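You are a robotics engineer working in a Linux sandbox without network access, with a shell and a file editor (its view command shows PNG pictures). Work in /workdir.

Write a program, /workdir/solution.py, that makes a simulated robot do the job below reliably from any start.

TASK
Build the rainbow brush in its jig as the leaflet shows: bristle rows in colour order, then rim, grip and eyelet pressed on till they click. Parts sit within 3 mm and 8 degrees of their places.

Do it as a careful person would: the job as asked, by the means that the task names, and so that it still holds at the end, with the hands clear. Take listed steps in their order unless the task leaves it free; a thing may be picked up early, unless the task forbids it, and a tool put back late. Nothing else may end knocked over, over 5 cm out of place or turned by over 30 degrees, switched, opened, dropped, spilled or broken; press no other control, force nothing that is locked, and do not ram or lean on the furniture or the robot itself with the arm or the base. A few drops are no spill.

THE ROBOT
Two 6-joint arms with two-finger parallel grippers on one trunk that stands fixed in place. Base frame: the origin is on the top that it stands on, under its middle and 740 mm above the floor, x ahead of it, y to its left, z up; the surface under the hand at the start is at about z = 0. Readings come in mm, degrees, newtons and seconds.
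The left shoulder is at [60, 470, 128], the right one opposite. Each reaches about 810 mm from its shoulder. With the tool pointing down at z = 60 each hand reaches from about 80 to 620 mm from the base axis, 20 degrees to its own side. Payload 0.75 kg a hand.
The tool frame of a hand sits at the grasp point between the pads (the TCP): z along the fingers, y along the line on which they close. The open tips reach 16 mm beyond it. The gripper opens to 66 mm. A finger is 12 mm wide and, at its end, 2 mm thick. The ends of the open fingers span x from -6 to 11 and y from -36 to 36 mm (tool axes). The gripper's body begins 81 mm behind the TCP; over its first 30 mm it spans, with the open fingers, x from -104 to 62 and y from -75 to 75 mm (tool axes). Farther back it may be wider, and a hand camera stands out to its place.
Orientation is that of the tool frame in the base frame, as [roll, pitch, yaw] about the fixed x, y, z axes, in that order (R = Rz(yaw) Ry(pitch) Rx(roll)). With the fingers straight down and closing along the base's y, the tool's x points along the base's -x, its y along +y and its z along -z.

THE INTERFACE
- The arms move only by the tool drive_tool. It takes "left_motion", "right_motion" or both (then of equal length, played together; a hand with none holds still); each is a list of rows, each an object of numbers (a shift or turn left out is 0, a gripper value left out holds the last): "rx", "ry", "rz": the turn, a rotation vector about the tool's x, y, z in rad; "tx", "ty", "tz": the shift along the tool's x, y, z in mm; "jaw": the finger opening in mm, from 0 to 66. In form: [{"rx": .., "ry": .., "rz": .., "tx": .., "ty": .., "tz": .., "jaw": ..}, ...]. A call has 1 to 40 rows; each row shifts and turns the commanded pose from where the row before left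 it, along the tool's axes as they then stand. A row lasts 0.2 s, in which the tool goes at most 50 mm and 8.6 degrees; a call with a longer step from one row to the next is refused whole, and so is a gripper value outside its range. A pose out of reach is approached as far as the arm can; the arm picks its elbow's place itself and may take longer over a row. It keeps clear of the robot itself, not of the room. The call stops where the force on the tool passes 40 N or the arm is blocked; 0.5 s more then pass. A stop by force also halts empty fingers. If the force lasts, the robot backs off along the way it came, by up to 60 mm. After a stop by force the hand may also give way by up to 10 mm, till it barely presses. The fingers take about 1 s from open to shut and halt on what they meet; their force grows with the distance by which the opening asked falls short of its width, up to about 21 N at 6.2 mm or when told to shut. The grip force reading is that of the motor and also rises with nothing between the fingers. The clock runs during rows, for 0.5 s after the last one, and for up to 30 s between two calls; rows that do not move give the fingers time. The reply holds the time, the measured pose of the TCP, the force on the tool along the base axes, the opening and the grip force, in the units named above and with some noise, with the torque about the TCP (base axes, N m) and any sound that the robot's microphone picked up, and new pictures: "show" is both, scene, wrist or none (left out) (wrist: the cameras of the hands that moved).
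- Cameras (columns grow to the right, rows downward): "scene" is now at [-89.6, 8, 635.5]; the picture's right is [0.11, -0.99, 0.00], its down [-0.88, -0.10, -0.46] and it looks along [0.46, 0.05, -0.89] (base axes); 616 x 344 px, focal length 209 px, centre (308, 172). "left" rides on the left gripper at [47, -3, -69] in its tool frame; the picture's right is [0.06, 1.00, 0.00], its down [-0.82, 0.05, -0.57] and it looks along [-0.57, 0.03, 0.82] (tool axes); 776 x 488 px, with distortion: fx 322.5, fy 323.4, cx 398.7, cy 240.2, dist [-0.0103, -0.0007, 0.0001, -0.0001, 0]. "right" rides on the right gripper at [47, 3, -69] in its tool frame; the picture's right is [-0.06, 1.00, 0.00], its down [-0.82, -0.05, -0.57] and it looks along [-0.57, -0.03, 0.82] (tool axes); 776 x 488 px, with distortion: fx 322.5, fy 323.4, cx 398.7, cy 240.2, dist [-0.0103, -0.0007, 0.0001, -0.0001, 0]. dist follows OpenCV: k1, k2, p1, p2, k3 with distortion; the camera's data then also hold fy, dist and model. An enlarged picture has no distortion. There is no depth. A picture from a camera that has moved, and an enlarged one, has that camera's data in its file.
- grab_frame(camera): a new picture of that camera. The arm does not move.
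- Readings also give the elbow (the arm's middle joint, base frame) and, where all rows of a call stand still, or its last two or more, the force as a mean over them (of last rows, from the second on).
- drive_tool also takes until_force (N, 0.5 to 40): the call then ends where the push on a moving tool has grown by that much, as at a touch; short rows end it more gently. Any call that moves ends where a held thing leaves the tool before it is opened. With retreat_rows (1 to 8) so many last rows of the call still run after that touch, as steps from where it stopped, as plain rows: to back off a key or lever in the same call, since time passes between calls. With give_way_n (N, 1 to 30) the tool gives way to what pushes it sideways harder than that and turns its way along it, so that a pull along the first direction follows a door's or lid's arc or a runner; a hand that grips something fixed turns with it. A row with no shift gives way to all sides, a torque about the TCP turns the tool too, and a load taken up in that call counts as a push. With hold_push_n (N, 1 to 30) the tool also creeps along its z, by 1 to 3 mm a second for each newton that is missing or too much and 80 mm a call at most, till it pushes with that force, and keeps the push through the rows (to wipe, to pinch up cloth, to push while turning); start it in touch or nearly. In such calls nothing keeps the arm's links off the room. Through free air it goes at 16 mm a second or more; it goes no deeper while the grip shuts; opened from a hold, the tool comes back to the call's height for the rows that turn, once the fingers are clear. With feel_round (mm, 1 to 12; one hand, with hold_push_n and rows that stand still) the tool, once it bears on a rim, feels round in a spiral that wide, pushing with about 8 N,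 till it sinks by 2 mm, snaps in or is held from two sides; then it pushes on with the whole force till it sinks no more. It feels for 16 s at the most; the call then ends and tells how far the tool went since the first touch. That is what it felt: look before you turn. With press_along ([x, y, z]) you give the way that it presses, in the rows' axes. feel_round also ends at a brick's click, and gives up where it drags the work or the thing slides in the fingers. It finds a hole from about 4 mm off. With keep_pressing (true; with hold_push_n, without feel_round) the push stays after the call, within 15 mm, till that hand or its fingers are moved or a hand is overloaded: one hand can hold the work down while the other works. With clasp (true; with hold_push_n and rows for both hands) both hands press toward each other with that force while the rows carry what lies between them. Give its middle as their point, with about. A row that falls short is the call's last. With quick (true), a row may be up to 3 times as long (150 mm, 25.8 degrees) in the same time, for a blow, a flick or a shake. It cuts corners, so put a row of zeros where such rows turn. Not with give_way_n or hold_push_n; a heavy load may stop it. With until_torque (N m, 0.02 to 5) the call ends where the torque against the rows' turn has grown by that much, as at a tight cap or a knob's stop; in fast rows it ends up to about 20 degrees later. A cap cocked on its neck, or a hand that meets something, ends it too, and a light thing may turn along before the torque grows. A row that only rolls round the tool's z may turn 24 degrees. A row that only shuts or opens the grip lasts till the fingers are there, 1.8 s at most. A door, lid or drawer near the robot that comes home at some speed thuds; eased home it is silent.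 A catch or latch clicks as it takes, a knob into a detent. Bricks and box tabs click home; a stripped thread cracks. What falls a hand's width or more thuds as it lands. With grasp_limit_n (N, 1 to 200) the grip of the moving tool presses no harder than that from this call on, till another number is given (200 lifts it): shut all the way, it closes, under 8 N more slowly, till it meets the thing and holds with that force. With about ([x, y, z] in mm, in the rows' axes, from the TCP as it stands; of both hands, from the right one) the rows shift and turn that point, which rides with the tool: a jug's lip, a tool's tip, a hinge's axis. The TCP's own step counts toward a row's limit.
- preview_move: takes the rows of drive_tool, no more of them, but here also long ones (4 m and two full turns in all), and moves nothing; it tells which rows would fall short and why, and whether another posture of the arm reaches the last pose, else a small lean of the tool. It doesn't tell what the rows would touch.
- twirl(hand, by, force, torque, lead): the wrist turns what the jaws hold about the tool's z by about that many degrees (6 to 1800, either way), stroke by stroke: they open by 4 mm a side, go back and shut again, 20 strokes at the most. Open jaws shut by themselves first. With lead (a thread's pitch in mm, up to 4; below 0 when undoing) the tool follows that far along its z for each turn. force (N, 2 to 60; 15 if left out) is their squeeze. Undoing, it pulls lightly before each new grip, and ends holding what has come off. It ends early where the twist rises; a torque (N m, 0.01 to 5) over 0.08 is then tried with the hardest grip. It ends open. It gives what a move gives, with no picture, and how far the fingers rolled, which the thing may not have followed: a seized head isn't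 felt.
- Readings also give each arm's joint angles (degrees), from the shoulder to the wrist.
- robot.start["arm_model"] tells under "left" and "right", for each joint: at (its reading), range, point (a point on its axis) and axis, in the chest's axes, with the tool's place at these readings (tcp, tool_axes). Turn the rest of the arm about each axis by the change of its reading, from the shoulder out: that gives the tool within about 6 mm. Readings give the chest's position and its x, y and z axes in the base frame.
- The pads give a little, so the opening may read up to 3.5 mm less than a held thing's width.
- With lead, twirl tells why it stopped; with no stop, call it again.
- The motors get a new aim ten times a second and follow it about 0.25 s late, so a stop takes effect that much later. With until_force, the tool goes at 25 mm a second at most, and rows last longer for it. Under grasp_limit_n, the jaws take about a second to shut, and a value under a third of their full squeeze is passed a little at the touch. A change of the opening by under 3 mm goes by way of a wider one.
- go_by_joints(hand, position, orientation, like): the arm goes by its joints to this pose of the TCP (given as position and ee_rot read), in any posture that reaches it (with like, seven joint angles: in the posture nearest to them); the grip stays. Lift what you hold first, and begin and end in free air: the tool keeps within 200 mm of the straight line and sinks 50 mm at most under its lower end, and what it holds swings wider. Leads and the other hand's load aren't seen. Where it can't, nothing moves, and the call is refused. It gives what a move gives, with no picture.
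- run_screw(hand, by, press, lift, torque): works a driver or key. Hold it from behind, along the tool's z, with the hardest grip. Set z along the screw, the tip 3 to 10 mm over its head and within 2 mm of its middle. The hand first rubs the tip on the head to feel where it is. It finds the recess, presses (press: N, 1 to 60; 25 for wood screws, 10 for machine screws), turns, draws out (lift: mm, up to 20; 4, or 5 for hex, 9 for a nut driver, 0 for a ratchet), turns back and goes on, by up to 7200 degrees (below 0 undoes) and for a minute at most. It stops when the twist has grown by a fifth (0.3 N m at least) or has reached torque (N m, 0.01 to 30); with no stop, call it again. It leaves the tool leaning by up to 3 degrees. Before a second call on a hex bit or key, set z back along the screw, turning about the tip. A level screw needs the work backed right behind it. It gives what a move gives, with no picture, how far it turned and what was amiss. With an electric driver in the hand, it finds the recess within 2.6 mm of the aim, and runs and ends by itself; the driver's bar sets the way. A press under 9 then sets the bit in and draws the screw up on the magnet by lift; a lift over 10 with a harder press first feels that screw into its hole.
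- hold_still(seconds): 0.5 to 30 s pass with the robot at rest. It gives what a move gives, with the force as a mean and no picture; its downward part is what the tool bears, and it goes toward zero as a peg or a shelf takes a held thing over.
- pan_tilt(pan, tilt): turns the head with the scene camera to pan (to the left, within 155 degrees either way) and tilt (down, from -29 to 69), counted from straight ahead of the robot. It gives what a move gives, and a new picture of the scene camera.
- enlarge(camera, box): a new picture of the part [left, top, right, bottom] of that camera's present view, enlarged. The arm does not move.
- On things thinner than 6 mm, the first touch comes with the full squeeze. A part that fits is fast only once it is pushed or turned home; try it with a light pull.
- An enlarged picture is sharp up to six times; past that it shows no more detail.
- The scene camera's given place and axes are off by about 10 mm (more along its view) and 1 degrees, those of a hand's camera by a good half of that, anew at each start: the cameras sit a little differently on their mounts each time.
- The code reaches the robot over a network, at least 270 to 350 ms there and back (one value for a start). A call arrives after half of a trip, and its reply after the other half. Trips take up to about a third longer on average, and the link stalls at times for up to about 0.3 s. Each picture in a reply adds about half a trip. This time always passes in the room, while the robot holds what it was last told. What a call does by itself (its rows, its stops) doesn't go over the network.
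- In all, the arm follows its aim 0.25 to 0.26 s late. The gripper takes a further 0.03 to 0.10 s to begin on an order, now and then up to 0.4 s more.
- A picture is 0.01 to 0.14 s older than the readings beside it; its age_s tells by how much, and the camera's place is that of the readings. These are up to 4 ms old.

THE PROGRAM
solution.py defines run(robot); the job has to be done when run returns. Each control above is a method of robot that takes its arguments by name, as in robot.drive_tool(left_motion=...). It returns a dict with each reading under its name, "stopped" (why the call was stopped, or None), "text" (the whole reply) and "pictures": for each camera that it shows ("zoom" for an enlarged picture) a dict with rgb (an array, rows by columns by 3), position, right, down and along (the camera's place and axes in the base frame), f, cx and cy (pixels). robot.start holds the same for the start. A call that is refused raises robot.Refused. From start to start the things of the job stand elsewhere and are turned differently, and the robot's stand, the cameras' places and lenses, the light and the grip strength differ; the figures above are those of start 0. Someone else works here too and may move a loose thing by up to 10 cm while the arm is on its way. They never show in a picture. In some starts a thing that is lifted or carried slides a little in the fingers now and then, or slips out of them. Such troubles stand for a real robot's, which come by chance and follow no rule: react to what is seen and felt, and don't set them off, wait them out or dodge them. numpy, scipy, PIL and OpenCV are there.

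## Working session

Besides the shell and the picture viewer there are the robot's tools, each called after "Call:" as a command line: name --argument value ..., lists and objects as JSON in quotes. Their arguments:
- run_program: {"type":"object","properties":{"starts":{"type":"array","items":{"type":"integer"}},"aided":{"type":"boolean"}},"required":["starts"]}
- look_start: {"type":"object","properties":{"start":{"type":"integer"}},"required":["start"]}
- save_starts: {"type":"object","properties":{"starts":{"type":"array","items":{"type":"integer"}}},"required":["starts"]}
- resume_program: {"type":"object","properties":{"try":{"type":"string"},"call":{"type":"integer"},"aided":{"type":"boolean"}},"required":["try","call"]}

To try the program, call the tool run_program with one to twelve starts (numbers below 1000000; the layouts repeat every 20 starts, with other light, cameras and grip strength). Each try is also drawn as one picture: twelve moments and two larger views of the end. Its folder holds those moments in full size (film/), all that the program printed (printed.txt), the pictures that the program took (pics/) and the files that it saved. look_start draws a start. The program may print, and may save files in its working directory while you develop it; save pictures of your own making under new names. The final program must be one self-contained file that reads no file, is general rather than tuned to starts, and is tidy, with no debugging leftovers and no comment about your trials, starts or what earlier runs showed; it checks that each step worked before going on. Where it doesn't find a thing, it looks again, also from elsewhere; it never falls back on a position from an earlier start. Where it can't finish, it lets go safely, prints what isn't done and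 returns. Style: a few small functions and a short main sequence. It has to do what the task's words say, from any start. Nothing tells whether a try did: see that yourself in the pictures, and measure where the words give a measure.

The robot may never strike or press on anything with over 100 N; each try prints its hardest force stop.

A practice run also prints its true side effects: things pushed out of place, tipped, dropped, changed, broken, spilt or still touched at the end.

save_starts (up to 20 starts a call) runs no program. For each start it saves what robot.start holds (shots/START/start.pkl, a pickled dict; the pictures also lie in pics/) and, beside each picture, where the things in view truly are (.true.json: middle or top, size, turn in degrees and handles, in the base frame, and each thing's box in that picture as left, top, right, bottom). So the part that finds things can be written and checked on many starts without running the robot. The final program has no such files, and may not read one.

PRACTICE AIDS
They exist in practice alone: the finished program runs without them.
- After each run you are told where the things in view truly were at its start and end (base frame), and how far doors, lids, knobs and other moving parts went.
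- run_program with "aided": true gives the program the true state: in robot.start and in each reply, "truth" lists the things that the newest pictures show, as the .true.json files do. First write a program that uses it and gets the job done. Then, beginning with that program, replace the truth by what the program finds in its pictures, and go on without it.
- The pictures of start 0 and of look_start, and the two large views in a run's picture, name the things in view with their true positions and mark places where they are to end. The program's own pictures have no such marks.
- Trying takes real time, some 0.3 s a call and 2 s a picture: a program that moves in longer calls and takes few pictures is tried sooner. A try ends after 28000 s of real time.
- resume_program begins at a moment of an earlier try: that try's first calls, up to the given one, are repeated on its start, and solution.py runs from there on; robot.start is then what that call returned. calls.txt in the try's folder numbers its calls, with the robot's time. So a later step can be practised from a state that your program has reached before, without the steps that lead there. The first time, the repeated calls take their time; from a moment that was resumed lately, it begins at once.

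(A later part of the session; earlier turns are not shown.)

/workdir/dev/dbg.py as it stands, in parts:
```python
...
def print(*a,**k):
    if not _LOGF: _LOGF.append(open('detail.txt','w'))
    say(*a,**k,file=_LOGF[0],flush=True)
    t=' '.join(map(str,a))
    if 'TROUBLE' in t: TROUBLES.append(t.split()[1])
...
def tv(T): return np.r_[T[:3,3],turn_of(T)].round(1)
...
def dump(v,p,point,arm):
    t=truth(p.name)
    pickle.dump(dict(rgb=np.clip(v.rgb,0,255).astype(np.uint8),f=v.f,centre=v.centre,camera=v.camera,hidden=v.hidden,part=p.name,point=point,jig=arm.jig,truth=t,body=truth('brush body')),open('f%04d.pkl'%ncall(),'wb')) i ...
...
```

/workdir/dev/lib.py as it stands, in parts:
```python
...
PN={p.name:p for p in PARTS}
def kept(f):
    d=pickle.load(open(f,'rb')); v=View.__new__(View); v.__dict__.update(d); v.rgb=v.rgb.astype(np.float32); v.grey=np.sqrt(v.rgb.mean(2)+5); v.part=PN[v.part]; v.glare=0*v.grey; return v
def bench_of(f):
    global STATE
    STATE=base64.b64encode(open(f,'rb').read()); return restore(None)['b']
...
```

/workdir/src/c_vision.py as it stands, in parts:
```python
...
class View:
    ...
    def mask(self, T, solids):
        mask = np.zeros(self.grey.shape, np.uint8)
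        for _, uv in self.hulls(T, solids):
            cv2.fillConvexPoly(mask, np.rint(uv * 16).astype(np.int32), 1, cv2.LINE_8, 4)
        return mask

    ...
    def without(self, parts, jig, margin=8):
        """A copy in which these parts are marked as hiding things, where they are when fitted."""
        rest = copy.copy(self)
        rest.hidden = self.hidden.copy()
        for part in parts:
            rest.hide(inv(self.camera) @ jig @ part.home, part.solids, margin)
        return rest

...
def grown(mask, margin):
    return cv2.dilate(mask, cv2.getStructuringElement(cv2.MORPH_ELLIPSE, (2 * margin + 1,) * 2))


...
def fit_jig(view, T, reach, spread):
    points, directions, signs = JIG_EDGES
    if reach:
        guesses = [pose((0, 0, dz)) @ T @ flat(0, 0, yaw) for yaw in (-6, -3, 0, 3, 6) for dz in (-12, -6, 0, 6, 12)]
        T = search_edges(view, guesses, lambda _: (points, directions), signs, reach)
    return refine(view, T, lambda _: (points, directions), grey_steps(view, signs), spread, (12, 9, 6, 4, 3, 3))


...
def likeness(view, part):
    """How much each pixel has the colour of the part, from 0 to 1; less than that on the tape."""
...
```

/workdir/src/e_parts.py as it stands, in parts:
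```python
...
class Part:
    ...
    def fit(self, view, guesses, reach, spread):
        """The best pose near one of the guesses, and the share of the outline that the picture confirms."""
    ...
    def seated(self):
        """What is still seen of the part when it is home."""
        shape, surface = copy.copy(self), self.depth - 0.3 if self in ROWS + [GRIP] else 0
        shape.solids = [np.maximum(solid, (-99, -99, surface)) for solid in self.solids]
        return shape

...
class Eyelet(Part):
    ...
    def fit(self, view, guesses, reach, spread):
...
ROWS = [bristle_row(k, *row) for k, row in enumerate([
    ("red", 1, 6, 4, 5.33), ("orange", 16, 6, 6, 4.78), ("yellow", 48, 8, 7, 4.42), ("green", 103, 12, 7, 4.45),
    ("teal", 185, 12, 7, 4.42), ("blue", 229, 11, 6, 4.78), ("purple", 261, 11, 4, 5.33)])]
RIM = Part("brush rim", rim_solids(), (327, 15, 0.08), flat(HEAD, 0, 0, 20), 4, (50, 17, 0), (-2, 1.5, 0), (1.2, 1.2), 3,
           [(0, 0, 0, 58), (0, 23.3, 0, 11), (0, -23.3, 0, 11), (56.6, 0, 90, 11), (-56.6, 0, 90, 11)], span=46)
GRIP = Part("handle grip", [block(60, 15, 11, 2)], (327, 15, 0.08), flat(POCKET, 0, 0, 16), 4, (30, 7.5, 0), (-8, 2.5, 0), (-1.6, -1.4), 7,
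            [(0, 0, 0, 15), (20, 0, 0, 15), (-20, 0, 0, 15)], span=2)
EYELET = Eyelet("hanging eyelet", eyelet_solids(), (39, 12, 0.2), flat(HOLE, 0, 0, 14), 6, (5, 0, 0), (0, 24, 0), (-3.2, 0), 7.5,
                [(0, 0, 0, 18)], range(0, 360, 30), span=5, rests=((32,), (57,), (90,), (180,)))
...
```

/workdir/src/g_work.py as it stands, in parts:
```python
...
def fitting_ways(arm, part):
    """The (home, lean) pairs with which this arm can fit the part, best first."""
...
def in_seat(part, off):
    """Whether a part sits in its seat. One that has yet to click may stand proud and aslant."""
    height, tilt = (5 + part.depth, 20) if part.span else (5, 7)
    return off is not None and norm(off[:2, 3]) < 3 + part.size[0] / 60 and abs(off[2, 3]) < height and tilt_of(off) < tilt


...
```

```bash
cd /workdir && ls runs | sed 's/_start.*//' | sort | uniq -c | tail -12; cat > dev/fw.py <<'EOF'
exec(open('/workdir/dev/lib.py').read())
seen=set()
for f in sorted(glob.glob('/workdir/runs/04[0-9]_*/ck_red.pkl'))[::-1]:
    s=int(f.split('start')[1].split('/')[0])
    if s%20 in seen: continue
    try: b=bench_of(f)
    except Exception as e: print(f,e); continue
    seen.add(s%20)
    print(s,s%20,tv(b.jig)[:2],'leaflet',tv(b.leaflet)[[0,1,5]])
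    for p in (ROWS[0],ROWS[6],RIM,GRIP,EYELET):
        print('    ',p.name[:10].ljust(10),*['%s:%s'%(a.side[0],sorted(Counter(l for h,l in fitting_ways(a,p)).items())) for a in b.arms])
EOF
python3 dev/fw.py
```

```text
      1 033
      6 034
      2 035
      2 036
      8 037
      6 038
      6 039
      8 040
     12 041
     10 042
      8 043
     12 044
153 13 [174.4 -87.9] leaflet [396.   0. -90.]
     red bristl l:[] r:[(0, 1), (8, 1), (16, 1), (24, 1)]
     purple bri l:[] r:[(0, 1), (8, 1), (16, 1), (24, 1)]
     brush rim  l:[(16, 1), (24, 1)] r:[(0, 2), (8, 2), (16, 1), (24, 1)]
     handle gri l:[(0, 2), (8, 2), (16, 1), (24, 1)] r:[(0, 1), (8, 1), (16, 1), (24, 1)]
     hanging ey l:[(-8, 12), (0, 12), (8, 8)] r:[(-8, 11), (0, 10), (8, 7)]
152 12 [213.7 -69. ] leaflet [444.  84. -92.]
     red bristl l:[] r:[(0, 1), (8, 1), (16, 1), (24, 1)]
     purple bri l:[] r:[(0, 1), (8, 1), (16, 1), (24, 1)]
     brush rim  l:[(16, 1), (24, 1)] r:[(0, 2), (8, 2), (16, 2), (24, 2)]
     handle gri l:[(0, 2), (8, 2), (16, 1), (24, 1)] r:[(0, 2), (8, 1), (16, 1), (24, 2)]
     hanging ey l:[(-8, 11), (0, 11), (8, 10)] r:[(-8, 9), (0, 8), (8, 8)]
151 11 [166.2 -88.8] leaflet [ 444. -136.  -90.]
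     red bristl l:[] r:[(0, 1), (8, 1), (16, 1), (24, 1)]
     purple bri l:[] r:[(0, 1), (8, 1), (16, 1), (24, 1)]
     brush rim  l:[(16, 1), (24, 1)] r:[(0, 2), (8, 2), (16, 1), (24, 1)]
     handle gri l:[(0, 1), (8, 1), (16, 1), (24, 1)] r:[(0, 1), (8, 1), (16, 1), (24, 1)]
     hanging ey l:[(-8, 11), (0, 11), (8, 10)] r:[(-8, 11), (0, 10), (8, 8)]
150 10 [307.9 -49.5] leaflet [576.  20. -96.]
     red bristl l:[] r:[(0, 1), (8, 1), (16, 1), (24, 1)]
     purple bri l:[] r:[(0, 1), (8, 1), (16, 1), (24, 1)]
     brush rim  l:[(16, 1), (24, 1)] r:[(0, 2), (8, 2), (16, 2), (24, 2)]
     handle gri l:[(0, 2), (8, 1), (16, 1), (24, 1)] r:[(0, 2), (8, 2), (16, 1), (24, 1)]
     hanging ey l:[(-8, 11), (0, 11), (8, 9)] r:[(8, 5)]
149 9 [390.6 -70.6] leaflet [672.   8. -90.]
     red bristl l:[] r:[(0, 1), (8, 1), (16, 1), (24, 1)]
     purple bri l:[] r:[(0, 1), (8, 1), (16, 1), (24, 1)]
     brush rim  l:[] r:[(0, 2), (8, 2), (16, 2), (24, 2)]
     handle gri l:[(8, 1), (16, 1), (24, 1)] r:[(0, 1), (8, 1), (16, 1), (24, 1)]
     hanging ey l:[(-8, 5), (0, 7), (8, 6)] r:[(8, 3)]
145 5 [381.3 -79.2] leaflet [ 664. -100.  -88.]
     red bristl l:[] r:[(0, 1), (8, 1), (16, 1), (24, 1)]
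     purple bri l:[] r:[(0, 1), (8, 1), (16, 1), (24, 1)]
     brush rim  l:[] r:[(0, 2), (8, 2), (16, 2), (24, 2)]
     handle gri l:[(8, 1), (16, 1), (24, 1)] r:[(0, 2), (8, 2), (16, 1), (24, 1)]
     hanging ey l:[(-8, 5), (0, 7), (8, 7)] r:[(8, 5)]
144 4 [396.4 -89.5] leaflet [692. -36. -88.]
     red bristl l:[] r:[(0, 1), (8, 1), (16, 1), (24, 1)]
     purple bri l:[] r:[(0, 1), (8, 1), (16, 1), (24, 1)]
     brush rim  l:[] r:[(0, 2), (8, 2), (16, 2), (24, 2)]
     handle gri l:[(16, 1), (24, 1)] r:[(0, 2), (8, 2), (16, 1), (24, 1)]
     hanging ey l:[(-8, 1), (0, 6), (8, 6)] r:[(8, 5)]
142 2 [310.7   3. ] leaflet [600.  48. -90.]
     red bristl l:[] r:[(0, 1), (8, 1), (16, 1), (24, 1)]
     purple bri l:[] r:[(0, 1), (8, 1), (16, 1), (24, 1)]
     brush rim  l:[(8, 1), (16, 1), (24, 1)] r:[(0, 2), (8, 2), (16, 2), (24, 2)]
     handle gri l:[(0, 2), (8, 2), (16, 2), (24, 1)] r:[(8, 1), (16, 1), (24, 1)]
     hanging ey l:[(-8, 11), (0, 11), (8, 11)] r:[]
141 1 [383.  -96.8] leaflet [676.  16. -90.]
     red bristl l:[] r:[(0, 1), (8, 1), (16, 1), (24, 1)]
     purple bri l:[] r:[(0, 1), (8, 1), (16, 1), (24, 1)]
     brush rim  l:[] r:[(0, 2), (8, 2), (16, 2), (24, 2)]
     handle gri l:[(16, 1), (24, 1)] r:[(0, 2), (8, 2), (16, 1), (24, 1)]
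     hanging ey l:[(-8, 1), (0, 6), (8, 6)] r:[(0, 5), (8, 5)]
140 0 [383.6 -98.5] leaflet [ 632. -148.  -96.]
     red bristl l:[] r:[(0, 1), (8, 1), (16, 1), (24, 1)]
     purple bri l:[] r:[(0, 1), (8, 1), (16, 1), (24, 1)]
     brush rim  l:[] r:[(0, 2), (8, 2), (16, 2), (24, 2)]
     handle gri l:[(16, 1), (24, 1)] r:[(0, 2), (8, 2), (16, 1), (24, 1)]
     hanging ey l:[(-8, 1), (0, 6), (8, 6)] r:[(0, 5), (8, 5)]
139 19 [368.4 -86.1] leaflet [ 604. -120.  -82.]
     red bristl l:[] r:[(0, 1), (8, 1), (16, 1), (24, 1)]
     purple bri l:[] r:[(0, 1), (8, 1), (16, 1), (24, 1)]
     brush rim  l:[] r:[(0, 2), (8, 2), (16, 2), (24, 2)]
     handle gri l:[(8, 1), (16, 1), (24, 1)] r:[(0, 2), (8, 2), (16, 1), (24, 1)]
     hanging ey l:[(-8, 6), (0, 7), (8, 6)] r:[(0, 5), (8, 5)]
138 18 [417.6 -19.2] leaflet [708. -24. -92.]
     red bristl l:[] r:[(0, 1), (8, 1), (16, 1), (24, 1)]
     purple bri l:[] r:[(0, 1), (8, 1), (16, 1), (24, 1)]
     brush rim  l:[] r:[(0, 2), (8, 2), (16, 1), (24, 1)]
     handle gri l:[(0, 1), (8, 1), (16, 1), (24, 1)] r:[(24, 1)]
     hanging ey l:[(-8, 8), (0, 8), (8, 8)] r:[]
127 7 [334.1 -39.3] leaflet [ 568.  -20. -104.]
     red bristl l:[] r:[(0, 1), (8, 1), (16, 1), (24, 1)]
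     purple bri l:[] r:[(0, 1), (8, 1), (16, 1), (24, 1)]
     brush rim  l:[(16, 1), (24, 1)] r:[(0, 2), (8, 2), (16, 2), (24, 2)]
     handle gri l:[(0, 2), (8, 1), (16, 1), (24, 1)] r:[(0, 2), (8, 1), (16, 1), (24, 1)]
     hanging ey l:[(-8, 11), (0, 10), (8, 9)] r:[(8, 3)]
123 3 [317.6 -31.9] leaflet [596. -48. -94.]
     red bristl l:[] r:[(0, 1), (8, 1), (16, 1), (24, 1)]
     purple bri l:[] r:[(0, 1), (8, 1), (16, 1), (24, 1)]
     brush rim  l:[(16, 1), (24, 1)] r:[(0, 2), (8, 2), (16, 2), (24, 2)]
     handle gri l:[(0, 2), (8, 2), (16, 1), (24, 1)] r:[(0, 2), (8, 1), (16, 1), (24, 1)]
     hanging ey l:[(-8, 11), (0, 11), (8, 9)] r:[(8, 3)]
126 6 [376.1 -99.8] leaflet [660. -32. -92.]
     red bristl l:[] r:[(0, 1), (8, 1), (16, 1), (24, 1)]
     purple bri l:[] r:[(0, 1), (8, 1), (16, 1), (24, 1)]
     brush rim  l:[] r:[(0, 2), (8, 2), (16, 2), (24, 2)]
     handle gri l:[(16, 1), (24, 1)] r:[(0, 2), (8, 2), (16, 1), (24, 1)]
     hanging ey l:[(-8, 1), (0, 6), (8, 6)] r:[(-8, 1), (0, 6), (8, 6)]
117 17 [174.3 -90.1] leaflet [440. -40. -92.]
     red bristl l:[] r:[(0, 1), (8, 1), (16, 1), (24, 1)]
     purple bri l:[] r:[(0, 1), (8, 1), (16, 1), (24, 1)]
     brush rim  l:[(16, 1), (24, 1)] r:[(0, 2), (8, 2), (16, 2), (24, 1)]
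     handle gri l:[(0, 2), (8, 1), (16, 1), (24, 1)] r:[(0, 1), (8, 1), (16, 1), (24, 1)]
     hanging ey l:[(-8, 11), (0, 11), (8, 10)] r:[(-8, 11), (0, 10), (8, 8)]
116 16 [364.6 -88.8] leaflet [648. -48. -86.]
     red bristl l:[] r:[(0, 1), (8, 1), (16, 1), (24, 1)]
     purple bri l:[] r:[(0, 1), (8, 1), (16, 1), (24, 1)]
     brush rim  l:[] r:[(0, 2), (8, 2), (16, 2), (24, 2)]
     handle gri l:[(8, 1), (16, 1), (24, 1)] r:[(0, 2), (8, 2), (16, 1), (24, 1)]
     hanging ey l:[(-8, 5), (0, 7), (8, 7)] r:[(0, 5), (8, 5)]
115 15 [368.3 -85.7] leaflet [644. -60. -90.]
     red bristl l:[] r:[(0, 1), (8, 1), (16, 1), (24, 1)]
     purple bri l:[] r:[(0, 1), (8, 1), (16, 1), (24, 1)]
     brush rim  l:[] r:[(0, 2), (8, 2), (16, 2), (24, 2)]
     handle gri l:[(8, 1), (16, 1), (24, 1)] r:[(0, 2), (8, 2), (16, 1), (24, 1)]
     hanging ey l:[(-8, 6), (0, 7), (8, 7)] r:[(0, 5), (8, 5)]
114 14 [305.6  31.1] leaflet [556. 136. -88.]
     red bristl l:[(0, 1)] r:[(0, 1), (8, 1), (16, 1), (24, 1)]
     purple bri l:[] r:[(0, 1), (8, 1), (16, 1), (24, 1)]
     brush rim  l:[(0, 2), (8, 1), (16, 1), (24, 1)] r:[(0, 2), (8, 2), (16, 2), (24, 1)]
     handle gri l:[(0, 2), (8, 2), (16, 2), (24, 2)] r:[(16, 1), (24, 1)]
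     hanging ey l:[(-8, 11), (0, 11), (8, 10)] r:[]
108 8 [451.7 -46.1] leaflet [716. -52. -94.]
     red bristl l:[] r:[(0, 1), (8, 1), (16, 1), (24, 1)]
     purple bri l:[] r:[(0, 1), (8, 1), (16, 1), (24, 1)]
     brush rim  l:[] r:[(0, 2), (8, 2), (16, 1), (24, 1)]
     handle gri l:[(16, 1), (24, 1)] r:[(24, 1)]
     hanging ey l:[(0, 6), (8, 6)] r:[]
```

```bash
cd /workdir && python3 dev/fits.py MISS runs/044_start* | grep -v hand | cut -c1-150; echo; python3 dev/fits.py eyelet runs/044_start* | grep -v MISS| cut -c1-150; echo; python3 dev/fits.py rim runs/044_start* | cut -c1-150
```

```text
044 138 oran 132 held  3.5 -18.2  -9 |  0.6 -1.0 | -1.1 -1.4 -0.9 |  0.8  0.4 -1.5 |  0.6  5.4 -0.6 P0 MISS  j0.79 p0.93
044 139 hang 534 held -4.5 -3.7   2 | -0.0  0.3 | -2.3 -1.3  0.1 |  0.2  0.1 -0.1 | -1.0  2.5 -0.7 P0 MISS  j0.89 p0.84
044 139 hang 543 held -4.4 -4.2   1 | -0.2  0.3 | -1.9 -0.0 -0.4 |  0.2  0.9 -0.6 | -1.0  4.2 -1.0 P8 MISS  j0.96 p0.76
044 139 hang 554 held -4.3 -4.1   1 | -0.5  0.9 | -3.0  1.2  0.6 |  0.1  1.5 -0.6 | -0.7  2.8 -0.9 P0 MISS  j0.87 p0.77
044 139 hang 563 held -4.4 -4.5   1 |  0.1  0.4 | -3.7  0.9  1.5 | -0.1  0.6 -0.8 | -0.4  1.9 -1.4 P8 MISS  j0.93 p0.77
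044 141 hang 518 held -0.7 -7.7  -7 | -0.6 -0.6 | -3.1  1.2  0.8 | -0.9  1.9 -1.9 | -1.2 -0.2 -4.5 P8 MISS  j0.88 p0.81
044 141 hang 529 held  0.7 -5.4  -6 | -0.3  1.1 | -2.1  0.4 -0.8 |  1.2  1.8 -2.6 |  0.4  0.8 -4.4 P8 MISS  j0.92 p0.73
044 141 hang 546 held  0.9 -5.4  -6 |  0.4  1.2 | -3.6  0.7  0.9 |  1.1  1.8 -2.8 |  0.5  0.4 -4.3 P8 MISS  j0.89 p0.76
044 141 hang 557 held  1.1 -5.3  -6 | -0.7  0.7 | -2.0  1.1 -0.6 |  1.5  1.6 -2.3 | -0.6  1.2 -4.3 P8 MISS  j0.89 p0.67
044 142 brus 371 held  0.7 -3.0  -6 | -0.6  1.3 | -1.9  2.5  5.4 | -5.2 -3.7 -0.9 | -4.1 -0.8 -1.6 P15 MISS  j0.74 p0.91
044 144 hang 501 held -1.5 -7.5   3 |  0.4  0.7 | -3.9  1.8  2.5 |  3.0  5.1 -0.6 |  0.5  3.0 -1.4 P8 MISS  j0.93 p0.85
044 145 yell 177 held  2.3 -13.1  -7 |  0.0 -0.0 | -0.6 -1.6  0.6 |  0.6 -0.4  0.1 | -4.0  2.9  1.4 P0 MISS  j0.74 p0.82
044 145 yell 186 held  2.7 -17.0  -7 |  0.7  0.3 | -1.2 -1.9 -0.1 | -1.0  0.2 -0.3 | -3.4  2.0  0.9 P0 MISS  j0.79 p0.84
044 145 yell 197 held  2.8 -16.3  -6 |  0.1 -0.3 | -2.5 -0.6  0.8 | -0.6  0.0  0.4 | -2.5  0.5  1.0 P0 MISS  j0.75 p0.82
044 145 yell 212 held  3.0 -15.5  -6 |  0.5 -0.4 | -1.6 -0.9  1.4 | -1.0  0.2  1.3 | -4.5  1.6  2.2 P0 MISS  j0.77 p0.80
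044 151 yell 121 held  1.9 -12.2 -15 |  1.2 -0.1 | -2.4 -1.0 -0.5 | -2.7 -0.1 -0.6 | -6.2  0.7  0.4 P0 MISS  j0.80 p0.86
044 151 teal 268 held  3.8 -12.1 -16 |  0.4  0.3 | -0.7 -1.1 -1.5 | -0.9  0.2 -1.5 | -6.4  0.3 -0.5 P0 MISS  j0.80 p0.89
044 151 brus 426 held  2.0 -1.3 -33 |  0.4  1.4 |  0.9  2.4 -2.0 | -1.9 -2.0 -2.9 | -3.6 -1.0 -1.7 P15 MISS  j0.88 p0.15
044 153 teal 211 held -2.0 -12.3   1 | -0.1  0.7 | -1.1 -0.6  0.3 | -1.4 -0.2  0.4 | -3.8 -0.1  0.4 P0 MISS  j0.78 p0.90
044 153 teal 226 held -1.8 -12.3  -0 |  0.7 -1.0 | -1.6 -2.0 -0.3 | -1.2 -0.1 -0.3 | -4.0 -0.1 -0.2 P0 MISS  j0.77 p0.87
044 153 blue 319 held -0.0 -12.8  -8 | -0.0 -0.2 | -1.8 -2.1 -0.3 | -1.8 -0.5 -0.3 | -7.8  0.6 -0.4 P0 MISS  j0.81 p0.87

044 138 hang 616 held  0.6 -11.5   2 |  0.1 -0.3 | -2.4  0.5 -1.1 | -0.5 -1.2 -2.2 | -1.0 -0.4 -5.4 P5 TOP c j0.97 p0.86
044 139 hang 607 held -2.0 -6.3   4 |  0.1  0.9 | -2.2  0.5 -1.4 | -1.4 -0.1 -2.6 | -1.8  0.2 -3.7 P25 TOP  j0.94 p0.88
044 141 hang 597 held -0.1 -7.7  -7 | -0.4  1.1 | -2.3  0.5 -0.9 | -0.5  1.2 -3.1 | -0.6  0.3 -4.4 P5 TOP c j0.95 p0.82
044 142 hang 497 held -1.9 -6.2   4 |  0.7  0.2 | -2.9 -1.0 -0.5 | -0.7 -1.0 -2.4 | -0.2 -0.5 -5.8 P5 TOP c j0.92 p0.87
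044 144 hang 512 held -1.3 -7.4   3 | -0.9  0.5 | -2.6 -0.8 -2.0 | -1.3  0.0 -4.2 | -0.8 -0.4 -3.6 P5 TOP c j0.95 p0.72
044 145 hang 500 held -1.9 -7.0  -6 | -0.6  0.9 | -3.9  0.7  1.5 | -1.3  0.2 -1.7 | -1.3 -0.5 -4.1 P5 TOP c j0.94 p0.89
044 149 hang 450 held  2.4 -6.9  -9 | -0.1  1.3 | -3.2  1.1  0.8 |  1.5  0.4 -4.2 | -0.2  0.2 -4.3 P8  c j0.88 p0.79
044 150 hang 465 held  0.1 -6.9  -6 |  0.2  1.1 | -1.1 -1.0 -2.6 | -0.3  0.0 -3.4 | -0.1  0.4 -4.0 P5 TOP c j0.94 p0.89
044 152 hang 471 held -2.2 -7.9   3 | -0.4  0.4 | -3.7  0.8 -0.0 | -1.1  0.0 -2.6 | -0.7  0.9 -2.9 P5 TOP c j0.90 p0.86
044 153 hang 616 held -2.4 -7.4  10 |  0.3  0.4 | -2.2  0.4 -1.5 | -1.4 -0.5 -3.1 | -0.8 -1.6 -5.6 P5 TOP c j0.97 p0.75

044 138 brus 404 held  1.4 -1.9  -8 | -0.3  1.2 |  0.6  1.3 -0.6 |  0.6 -2.8 -3.3 |  0.8 -0.5 -3.0 P0  c j0.87 p0.82
044 139 brus 438 held -0.7 -2.3   0 | -0.4 -0.3 |  2.2  1.0 -1.5 | -2.5 -2.5 -4.9 | -1.9 -1.2 -3.7 P0  c j0.82 p0.85
044 140 brus 620 held -2.5 -5.4  19 | -4.9 -0.5 | -2.9  1.2  2.6 | -4.5 -1.2  1.4 | -3.9 -1.0  4.2 P0   j0.48 p0.29
044 141 brus 427 held -0.7 -2.5  -4 | -0.4  0.4 |  1.6  1.7  0.1 | -1.4 -1.4 -3.7 | -0.9 -0.2 -3.4 P0  c j0.73 p0.89
044 142 brus 371 held  0.7 -3.0  -6 | -0.6  1.3 | -1.9  2.5  5.4 | -5.2 -3.7 -0.9 | -4.1 -0.8 -1.6 P15 MISS  j0.74 p0.91
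044 142 brus 383 held  0.5 -2.3  -6 |  0.1  0.9 |  0.5  0.5 -0.4 | -3.2 -1.6 -3.0 | -3.2 -1.2 -1.6 P0  c j0.73 p0.79
044 144 brus 390 held  0.0 -2.2  -3 | -0.0 -0.2 |  0.6  2.6 -1.3 | -1.4 -2.4 -4.7 | -0.5 -0.8 -3.7 P0  c j0.87 p0.79
044 145 brus 431 held -0.6 -2.4  -8 | -0.4 -0.5 |  1.8  0.0 -2.1 | -2.6 -3.0 -4.6 | -1.6 -2.1 -3.4 P0  c j0.76 p0.73
044 149 brus 377 held  2.5 -2.6  -8 |  1.0  0.7 |  1.8  0.2 -2.1 |  0.5 -2.6 -4.1 |  1.3  0.3 -3.1 P0  c j0.93 p0.81
044 150 brus 371 held  0.4 -1.6  -7 |  0.4  1.1 |  2.1  1.0 -1.9 | -0.6 -2.7 -2.8 | -0.2 -1.0 -3.0 P0  c j0.76 p0.85
044 151 brus 426 held  2.0 -1.3 -33 |  0.4  1.4 |  0.9  2.4 -2.0 | -1.9 -2.0 -2.9 | -3.6 -1.0 -1.7 P15 MISS  j0.88 p0.15
044 151 brus 509 held -0.6 -2.3  12 |  0.4  0.4 |  0.3  1.7  3.6 |  0.4  0.4  3.2 | -0.3 -0.4  5.1 P0   j0.60 p0.70
044 152 brus 399 held -0.6 -2.8  -1 | -0.8  0.3 | -0.3  2.1  4.5 | -2.0 -2.8 -5.2 | -1.8 -0.1 -3.6 P0  c j0.85 p0.51
044 153 brus 507 held -0.8 -2.0  -6 | -0.1  0.7 |  0.7  0.9 -1.9 | -1.8 -3.0 -4.7 | -1.4 -1.9 -3.1 P0  c j0.94 p0.84
```

```bash
cd /workdir && python3 dev/fits.py row runs/044_start* | grep -v MISS | cut -c1-150 | awk 'NR%2==0'; grep -h "^  seen" runs/044_start*/detail.txt | head -0
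```

```text
044 138 oran 141 held  3.6 -18.2  -9 |  0.2  0.8 | -0.6 -1.0 -1.6 |  1.6 -0.1 -2.2 |  0.0 -0.3 -8.6 P0   j0.79 p0.86
044 138 gree 239 held  2.3 -14.5  -8 |  0.6  0.0 | -0.1 -2.2 -1.1 |  1.7 -0.2 -2.0 |  0.2 -0.3 -7.9 P0   j0.81 p0.87
044 138 blue 303 held  3.4 -15.5  -8 |  0.1 -0.2 | -0.5 -2.4 -1.4 |  1.6 -0.5 -3.7 |  0.2 -0.5 -8.2 P0   j0.78 p0.92
044 139 red  115 held  0.5 -14.2  -7 |  0.7 -0.0 | -0.6 -2.1 -1.9 |  0.6  0.8 -1.5 |  0.2  0.9 -8.1 P0   j0.58 p0.99
044 139 yell 177 held  2.3 -14.6  -7 |  1.0 -0.2 | -1.2 -1.6 -1.3 |  0.2 -0.0 -3.6 | -0.5  0.1 -7.5 P0   j0.76 p0.85
044 139 teal 273 held  1.5 -12.8  -8 |  1.1  0.3 | -1.0 -2.8 -2.3 | -0.4 -1.5 -3.0 | -0.8 -0.1 -8.3 P0   j0.78 p0.85
044 139 purp 368 held  2.6 -17.0  -9 |  1.1 -0.3 | -0.5 -2.2 -1.7 | -0.1  0.1 -3.8 | -0.5  0.5 -7.8 P0   j0.76 p0.92
044 140 oran 83 held  2.6 -14.6  -8 |  0.8 -0.1 | -0.4 -2.2 -1.7 |  0.2  0.1 -2.8 | -0.1 -0.8 -8.9 P0   j0.80 p0.93
044 140 gree 213 held  3.8 -12.7 -20 |  0.7  0.8 | -1.3 -0.3 -1.2 | -0.7 -0.0 -2.4 | -0.6 -0.2 -8.1 P0   j0.78 p0.89
044 140 blue 310 held  1.9 -13.8  -8 |  1.1 -0.1 | -0.2 -2.0 -1.8 |  0.1  0.2 -3.1 |  0.0  0.1 -8.2 P0   j0.81 p0.92
044 141 red  55 held  0.4 -13.8  -8 |  1.2  0.0 | -0.9 -1.1 -0.8 |  0.2  2.4 -1.6 | -0.1  0.5 -9.0 P0   j0.58 p0.96
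044 141 yell 167 held  2.4 -16.5  -8 |  1.4 -0.3 | -0.0 -1.2 -2.1 |  1.1  2.4 -1.5 |  0.6  0.3 -8.7 P0   j0.85 p0.86
044 141 teal 260 held  2.7 -17.1  -7 |  0.3  0.1 | -1.3 -0.2 -1.1 |  0.3  2.1 -3.4 |  0.3  1.2 -8.2 P0   j0.83 p0.88
044 141 purp 356 held  1.8 -14.2  -8 |  0.3  0.6 | -1.4 -2.0 -1.1 |  0.2  2.4 -1.0 |  0.2  2.1 -8.1 P0   j0.82 p0.89
044 142 oran 94 held  4.4 -15.3  -9 |  1.4 -0.4 | -1.1 -1.8 -0.8 |  1.6  0.1 -3.8 |  0.3 -0.1 -8.0 P0   j0.81 p0.90
044 142 gree 205 held  1.7 -14.1  -7 |  0.9  0.1 | -1.4 -0.5  0.2 |  1.4  0.5 -2.4 |  0.4 -0.2 -7.8 P0   j0.80 p0.89
044 142 blue 271 held  1.9 -13.5  -8 |  0.2  0.3 | -0.5 -1.5 -0.9 |  1.0  0.4 -3.1 |  0.2 -0.1 -8.7 P0   j0.82 p0.90
044 144 red  100 held  2.2 -14.5  -8 |  0.6 -0.0 | -1.2 -2.9 -1.6 |  0.4  1.1 -2.9 |  0.6  0.4 -8.6 P0   j0.75 p0.99
044 144 yell 162 held  1.1 -15.0  -7 |  0.5  0.1 | -1.3 -2.1 -1.2 |  0.6 -0.2 -3.0 | -0.1 -0.5 -8.1 P0   j0.82 p0.87
044 144 teal 257 held  0.8 -14.5  -7 |  1.3  0.1 |  0.1 -1.2 -2.8 |  0.0 -0.1 -3.4 | -0.2 -0.3 -8.1 P0   j0.80 p0.84
044 144 purp 352 held  0.1 -11.5  -8 |  0.1 -0.3 | -0.9 -2.0 -1.8 |  0.3  0.1 -3.6 | -0.0  0.1 -7.8 P0   j0.78 p0.90
044 145 oran 91 held  1.6 -13.6  -8 |  0.7  0.5 | -1.0 -2.9 -1.6 |  1.3 -0.7 -3.0 | -0.1 -0.4 -8.2 P0   j0.77 p0.78
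044 145 gree 293 held  1.7 -12.6  -7 |  0.9 -1.2 |  0.3 -0.8 -2.2 |  0.8 -0.3 -1.9 |  0.3 -0.3 -7.8 P0   j0.78 p0.84
044 145 blue 359 held  2.6 -17.0  -8 |  0.8 -0.6 |  0.4 -2.1 -2.2 |  1.3 -0.5 -3.3 |  0.8 -0.6 -8.8 P0   j0.74 p0.83
044 149 red  61 held  1.5 -12.6  -8 | -0.9 -0.9 |  0.5 -2.8 -1.8 |  1.8  1.1 -2.2 |  0.1  0.7 -8.7 P0   j0.44 p1.00
044 149 yell 176 held  2.4 -12.8  -8 |  1.0 -0.6 |  0.6 -1.7 -2.8 |  1.8  0.0 -3.6 |  0.6  0.0 -8.9 P0   j0.86 p0.87
044 149 teal 242 held  3.2 -17.0  -8 | -0.1  0.2 |  0.0 -2.0 -2.3 |  1.5  0.1 -3.6 |  0.2  0.2 -9.4 P0   j0.84 p0.86
044 149 purp 337 held  1.0 -14.1  -8 |  0.8 -0.9 |  0.9 -2.6 -1.5 |  2.0  0.5 -4.8 |  1.5  0.3 -7.9 P0   j0.83 p0.90
044 150 oran 144 held  2.0 -18.5  -8 | -0.1 -0.1 | -1.7 -2.4 -0.9 |  0.3  0.3 -1.9 | -0.1 -0.1 -8.6 P0   j0.76 p0.90
044 150 gree 232 held  1.6 -15.3  -8 |  1.3  0.5 |  0.0 -1.4 -1.7 | -0.0 -0.4 -3.2 | -0.1 -0.5 -9.1 P0   j0.75 p0.87
044 150 blue 296 held  2.1 -13.8  -8 |  0.7 -0.5 | -0.2 -2.5 -1.4 |  1.0 -0.4 -3.3 |  0.4 -0.4 -7.9 P0   j0.79 p0.90
044 151 red  55 held  2.8 -14.3  -8 |  0.6 -0.8 | -1.3 -1.3 -1.3 |  0.3  0.2 -3.9 | -0.3 -0.2 -8.8 P0   j0.81 p0.99
044 151 yell 130 held  2.0 -12.0 -15 | -0.1 -0.4 |  0.5 -2.1 -1.8 |  0.4 -0.3 -4.7 | -0.3 -0.6 -8.4 P0   j0.84 p0.86
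044 151 teal 277 held  4.4 -11.2 -17 |  0.6 -0.0 |  0.4 -1.8 -4.8 |  1.3 -0.4 -5.5 | -0.7 -0.6 -8.4 P0   j0.85 p0.92
044 151 purp 372 held  1.4 -13.8  -9 |  0.2 -0.1 |  0.4 -1.1 -2.9 |  1.1 -0.1 -4.7 |  0.0 -0.6 -8.3 P0   j0.84 p0.90
044 152 oran 133 held  0.9 -13.8  -8 |  0.4 -0.2 | -1.0 -2.7 -2.6 |  0.3  0.9 -3.3 |  0.0  0.6 -9.0 P0   j0.78 p0.87
044 152 gree 229 held  2.0 -15.0  -8 |  0.1  0.0 | -0.7 -1.7 -2.2 |  0.2  0.5 -2.4 | -0.4  0.6 -8.5 P0   j0.81 p0.85
044 152 blue 325 held  0.8 -14.2  -8 |  0.3 -0.8 | -0.6 -1.8 -2.9 |  0.3  0.3 -4.2 | -0.1  0.5 -8.6 P0   j0.77 p0.87
044 153 red  59 held  4.7 -11.7 -24 |  0.7 -0.5 | -0.3 -1.8 -3.4 |  0.1 -0.8 -4.6 | -1.4 -0.6 -8.6 P0   j0.86 p0.97
044 153 yell 147 held  1.8 -14.6  -7 |  0.9 -1.1 |  0.8 -1.9 -3.7 |  1.5 -0.9 -4.5 |  0.5 -1.0 -7.6 P0   j0.85 p0.88
044 153 teal 235 held -1.3 -11.6  -1 |  0.3 -0.0 |  0.1 -1.5 -3.7 |  1.0 -0.3 -4.4 |  0.5 -0.9 -8.3 P0   j0.79 p0.84
044 153 purp 418 held  3.0 -12.1 -16 |  0.9  0.3 |  0.4 -1.6 -4.1 |  1.0 -0.6 -4.9 | -0.5 -0.8 -8.4 P0   j0.82 p0.86
```

```bash
cd /workdir && grep -h "^  hole" runs/04[1-4]_*/detail.txt | cut -c1-50 | head -60 | column -c 200; awk '/== hanging/{f=1} f' runs/044_start139/detail.txt | tail -42 | cut -c1-200
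```

```text
  MISS hanging eyelet 569
Trying the hanging eyelet again: the hanging eyelet does not go into its seat
  TROUBLE 571 [([372.0, 12.0, 44.0], 75.0, 3)]
 #577 hanging  0.90 [268.8 -51.1   8.9  -0.6   0.5  -0.8]
  set down 581 [280. -60.   0.   0.   0.   0.] 0.0 [([286.0, -56.0, 7.0], 164.0, 0)]
 #587 hanging  0.89 [273.5 -49.9   1.2   0.1  -0.1   0. ]
  find 587 ['0 0.89'] [273.5 -49.9   1.2   0.    0.    0. ] tilt 0 [([286.0, -56.0, 7.0], 164.0, 0)]
 #592 hanging  0.84 [ 273.5  -49.4    1.3    0.    -0.1 -120. ]
  shut 596 width 18.0 16.5 [-0.3  0.4 -0.4 -0.1 -0.   0. ]
 #600 hanging  0.89 [352.7  28.5  51.   23.6  19.1 -87.4]
 #600 jig 0.96 [357.3 -77.1   0.7   1.1  -0.8 -89.5]
  hole 1.00 [-0. -0.  0. -0.  0.  0.]
 #601 hanging  0.90 [352.9  28.8  50.8  24.6  19.2 -87.4]
 #601 jig 0.95 [357.3 -77.2   1.1   1.   -0.9 -89.5]
 #603 hanging  0.88 [357.7  25.7  31.4  20.   17.9 -87.8]
 #603 jig 0.97 [357.1 -77.4   0.9   1.1  -0.8 -89.6]
  hover 603 [0.31 1.48 8.38] held [-2.   0.8 -6.4  2.5  3.3 -0. ]
 #605 hanging  0.95 [356.   24.3  26.7  19.6  18.3 -87.7]
 #605 jig 0.97 [356.9 -77.4   1.1   1.1  -0.7 -89.7]
  hover 605 [1.53 0.07 3.38] held [-1.9  0.8 -6.1  2.4  3.7 -0. ]
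 #607 hanging  0.89 [356.7  25.5  28.3  19.6  18.2 -87.7]
 #607 jig 0.94 [356.8 -77.4   1.1   1.1  -0.8 -89.7]
  hover 607 [0.09 0.94 4.93] held [-2.   0.7 -6.3  2.3  3.5 -0. ]
  dip [-2.22  0.48 -1.36] [0.6, 0.6, 1.6] [([370.0, 12.0, 27.0], -167.0, 21)]
  push [-1.38 -0.07 -2.61] [-0.9, 3.8, 2.5] [([370.0, 12.0, 25.0], -166.0, 21)]
  level [-1.8   0.18 -3.74] [-4.7, -8.9, -1.0]  [([369.0, 14.0, 24.0], -166.0, 3), ([369.0, -87.0, 16.0], -90.0, 0)]
  press 4 [-1.7  0.2 -0.6] [-1.5, -1.3, 1.4] 
  press 8 [-1.8  0.2 -0.3] [-4.8, -5.8, 5.1] 
 #613 hanging  0.73 [356.   24.3  17.1   1.4  -0.6 -89.6]
 #613 jig 0.99 [357.2 -76.4  -0.3   1.4  -0.4 -89.5]
  seen [-0.62 -0.39 -3.93] [([369.0, 14.0, 22.0], -166.0, 3)]
 #618 jig 0.98 [358.  -75.9  -0.9   0.7   0.8 -89.5]
 #618 hanging  0.97 [357.4  25.4  14.9   1.4   1.  -89.5]
  home? 618 0.97 [-0.5  0.2  0.1  0.4  0.6 -0. ] [([370.0, 15.0, 21.0], -166.0, 0), ([370.0, -87.0, 16.0], -90.0, 0)]
  PRESS ON TOP hanging eyelet 618
  press 5 [ 2.  -1.6 -1. ] [2.4, 3.6, 10.8] 
  press 10 [ 2.1 -1.6 -1. ] [-3.7, -4.9, 9.2] 
  press 15 [ 2.  -1.6 -0.9] [-0.5, 0.5, 15.3] 
  press 20 [ 2.7 -1.3 -1. ] [4.1, 10.5, 14.1] 
  press 25 [ 2.7 -1.1 -1. ] [1.4, 6.7, 26.4] 
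  #629 None ['heard: snap']
The brush is built.bash: column: command not found
```

```bash
cd /workdir && cat > dev/sj3.py <<'EOF'
exec(open('/workdir/dev/lib.py').read())
res=[]
for f in sorted(glob.glob('/tmp/sj/j_*.pkl')):
    v=kept(f); v.tape=0*v.grey
    if v.holding or not v.fitted or len(v.fitted)>7: continue
    if len(v.fitted)<7 and len(res)%3 and 0: continue
    T,sh=fit_jig(v.without([PN[n] for n in v.fitted],v.jig),inv(v.camera)@v.jig,0,(3,3,3,2,2,2))
    n=len(v.fitted)
    for k in ([n-1,n] if n<7 else range(7)):
        p=ROWS[k]; S,share=p.seated().fit(v,[T@p.home],16,(2,)*6)
        m=v.mask(T@p.home,p.seated().solids)>v.hidden
        off=inv(T@p.home)@S
        pink=grown((likeness(v,RIM)>0.5).astype(np.uint8),3)[m].mean()
        res.append((f[10:18],k,k<n,n,share,likeness(v,p)[m].mean(),pink,in_seat(p,off)))
pickle.dump(res,open('/tmp/sj3.pk','wb'))
for pres in (True,False):
    for full in (True,False):
        X=np.array([r[4:7] for r in res if r[2]==pres and (r[3]==7)==full])
        if len(X): print(pres,full,len(X),'share',np.percentile(X[:,0],[0,5,50,95,100]),'colour',np.percentile(X[:,1],[0,5,50,95,100]),'pink',np.percentile(X[:,2],[0,5,50,95,100]))
for r in res:
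    if (r[2] and (r[4]<0.6 or r[5]<0.4 or r[6]>0.1 or not r[7])) or (not r[2] and (r[4]>0.4 or r[5]>0.2)): print(r[:4],np.array(r[4:7]),r[7])
EOF
time python3 dev/sj3.py
```

```text
True True 238 share [0.11 0.35 0.85 0.95 0.97] colour [0.   0.04 0.85 0.97 0.99] pink [0.   0.   0.   0.33 0.78]
True False 76 share [0.59 0.82 0.9  0.95 0.98] colour [0.78 0.8  0.91 0.96 0.98] pink [0.  0.  0.  0.  0.2]
False False 76 share [0.24 0.25 0.35 0.5  0.78] colour [0.   0.   0.   0.01 0.91] pink [0.   0.   0.   0.   0.14]
('138_0312', 6, False, 6) [0.43 0.   0.  ] True
('139_0186', 3, False, 3) [0.42 0.   0.  ] True
('139_0377', 0, True, 7) [0.97 0.47 0.11] True
('140_0382', 0, True, 7) [0.88 0.27 0.  ] True
('140_0635', 0, True, 7) [0.46 0.05 0.29] False
('140_0635', 1, True, 7) [0.35 0.01 0.27] False
('140_0635', 2, True, 7) [0.3  0.01 0.31] False
('140_0635', 3, True, 7) [0.27 0.   0.37] False
('140_0635', 4, True, 7) [0.12 0.   0.34] False
('140_0635', 5, True, 7) [0.25 0.   0.33] False
('140_0635', 6, True, 7) [0.13 0.   0.77] True
('140_0641', 0, True, 7) [0.43 0.04 0.29] False
('140_0641', 1, True, 7) [0.31 0.01 0.27] False
('140_0641', 2, True, 7) [0.27 0.   0.31] False
('140_0641', 3, True, 7) [0.28 0.   0.42] False
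('140_0641', 4, True, 7) [0.11 0.   0.33] False
('140_0641', 5, True, 7) [0.24 0.   0.33] False
('140_0641', 6, True, 7) [0.11 0.   0.78] True
('141_0176', 3, False, 3) [0.42 0.   0.  ] False
('141_0365', 3, True, 7) [0.81 0.39 0.  ] True
('142_0344', 0, True, 7) [0.88 0.3  0.  ] True
('144_0139', 2, False, 2) [0.4 0.  0. ] False
('145_0234', 2, False, 2) [0.72 0.   0.  ] True
('145_0302', 4, False, 4) [0.4 0.  0. ] False
('145_0402', 0, True, 7) [0.94 0.39 0.  ] True
('145_0402', 3, True, 7) [0.82 0.38 0.  ] True
('149_0185', 3, False, 3) [0.4 0.  0. ] False
('150_0241', 4, False, 4) [0.41 0.   0.  ] False
('150_0305', 6, False, 6) [0.49 0.   0.  ] False
('150_0342', 0, True, 7) [0.96 0.17 0.  ] True
('150_0342', 3, True, 7) [0.74 0.39 0.  ] True
('151_0094', 2, False, 2) [0.43 0.   0.  ] False
('151_0226', 3, True, 4) [0.59 0.98 0.  ] True
('151_0226', 4, False, 4) [0.51 0.   0.  ] False
('151_0524', 0, True, 7) [0.23 0.2  0.76] False
('151_0524', 1, True, 7) [0.66 0.41 0.46] False
('151_0524', 2, True, 7) [0.72 0.43 0.4 ] False
('151_0524', 3, True, 7) [0.67 0.38 0.39] False
('151_0524', 4, True, 7) [0.7  0.46 0.36] False
('151_0524', 5, True, 7) [0.73 0.52 0.26] False
('151_0524', 6, True, 7) [0.87 0.59 0.23] False
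('151_0610', 5, True, 6) [0.76 0.78 0.2 ] True
('151_0610', 6, False, 6) [0.78 0.9  0.14] True
('151_0692', 5, True, 6) [0.8  0.78 0.2 ] True
('151_0692', 6, False, 6) [0.78 0.91 0.12] True
('152_0370', 0, True, 7) [0.74 0.12 0.  ] True
('152_0370', 3, True, 7) [0.75 0.38 0.  ] True
('153_0427', 0, True, 7) [0.84 0.2  0.12] True
real	1m12.998s
user	1m9.267s
sys	0m2.637s
```

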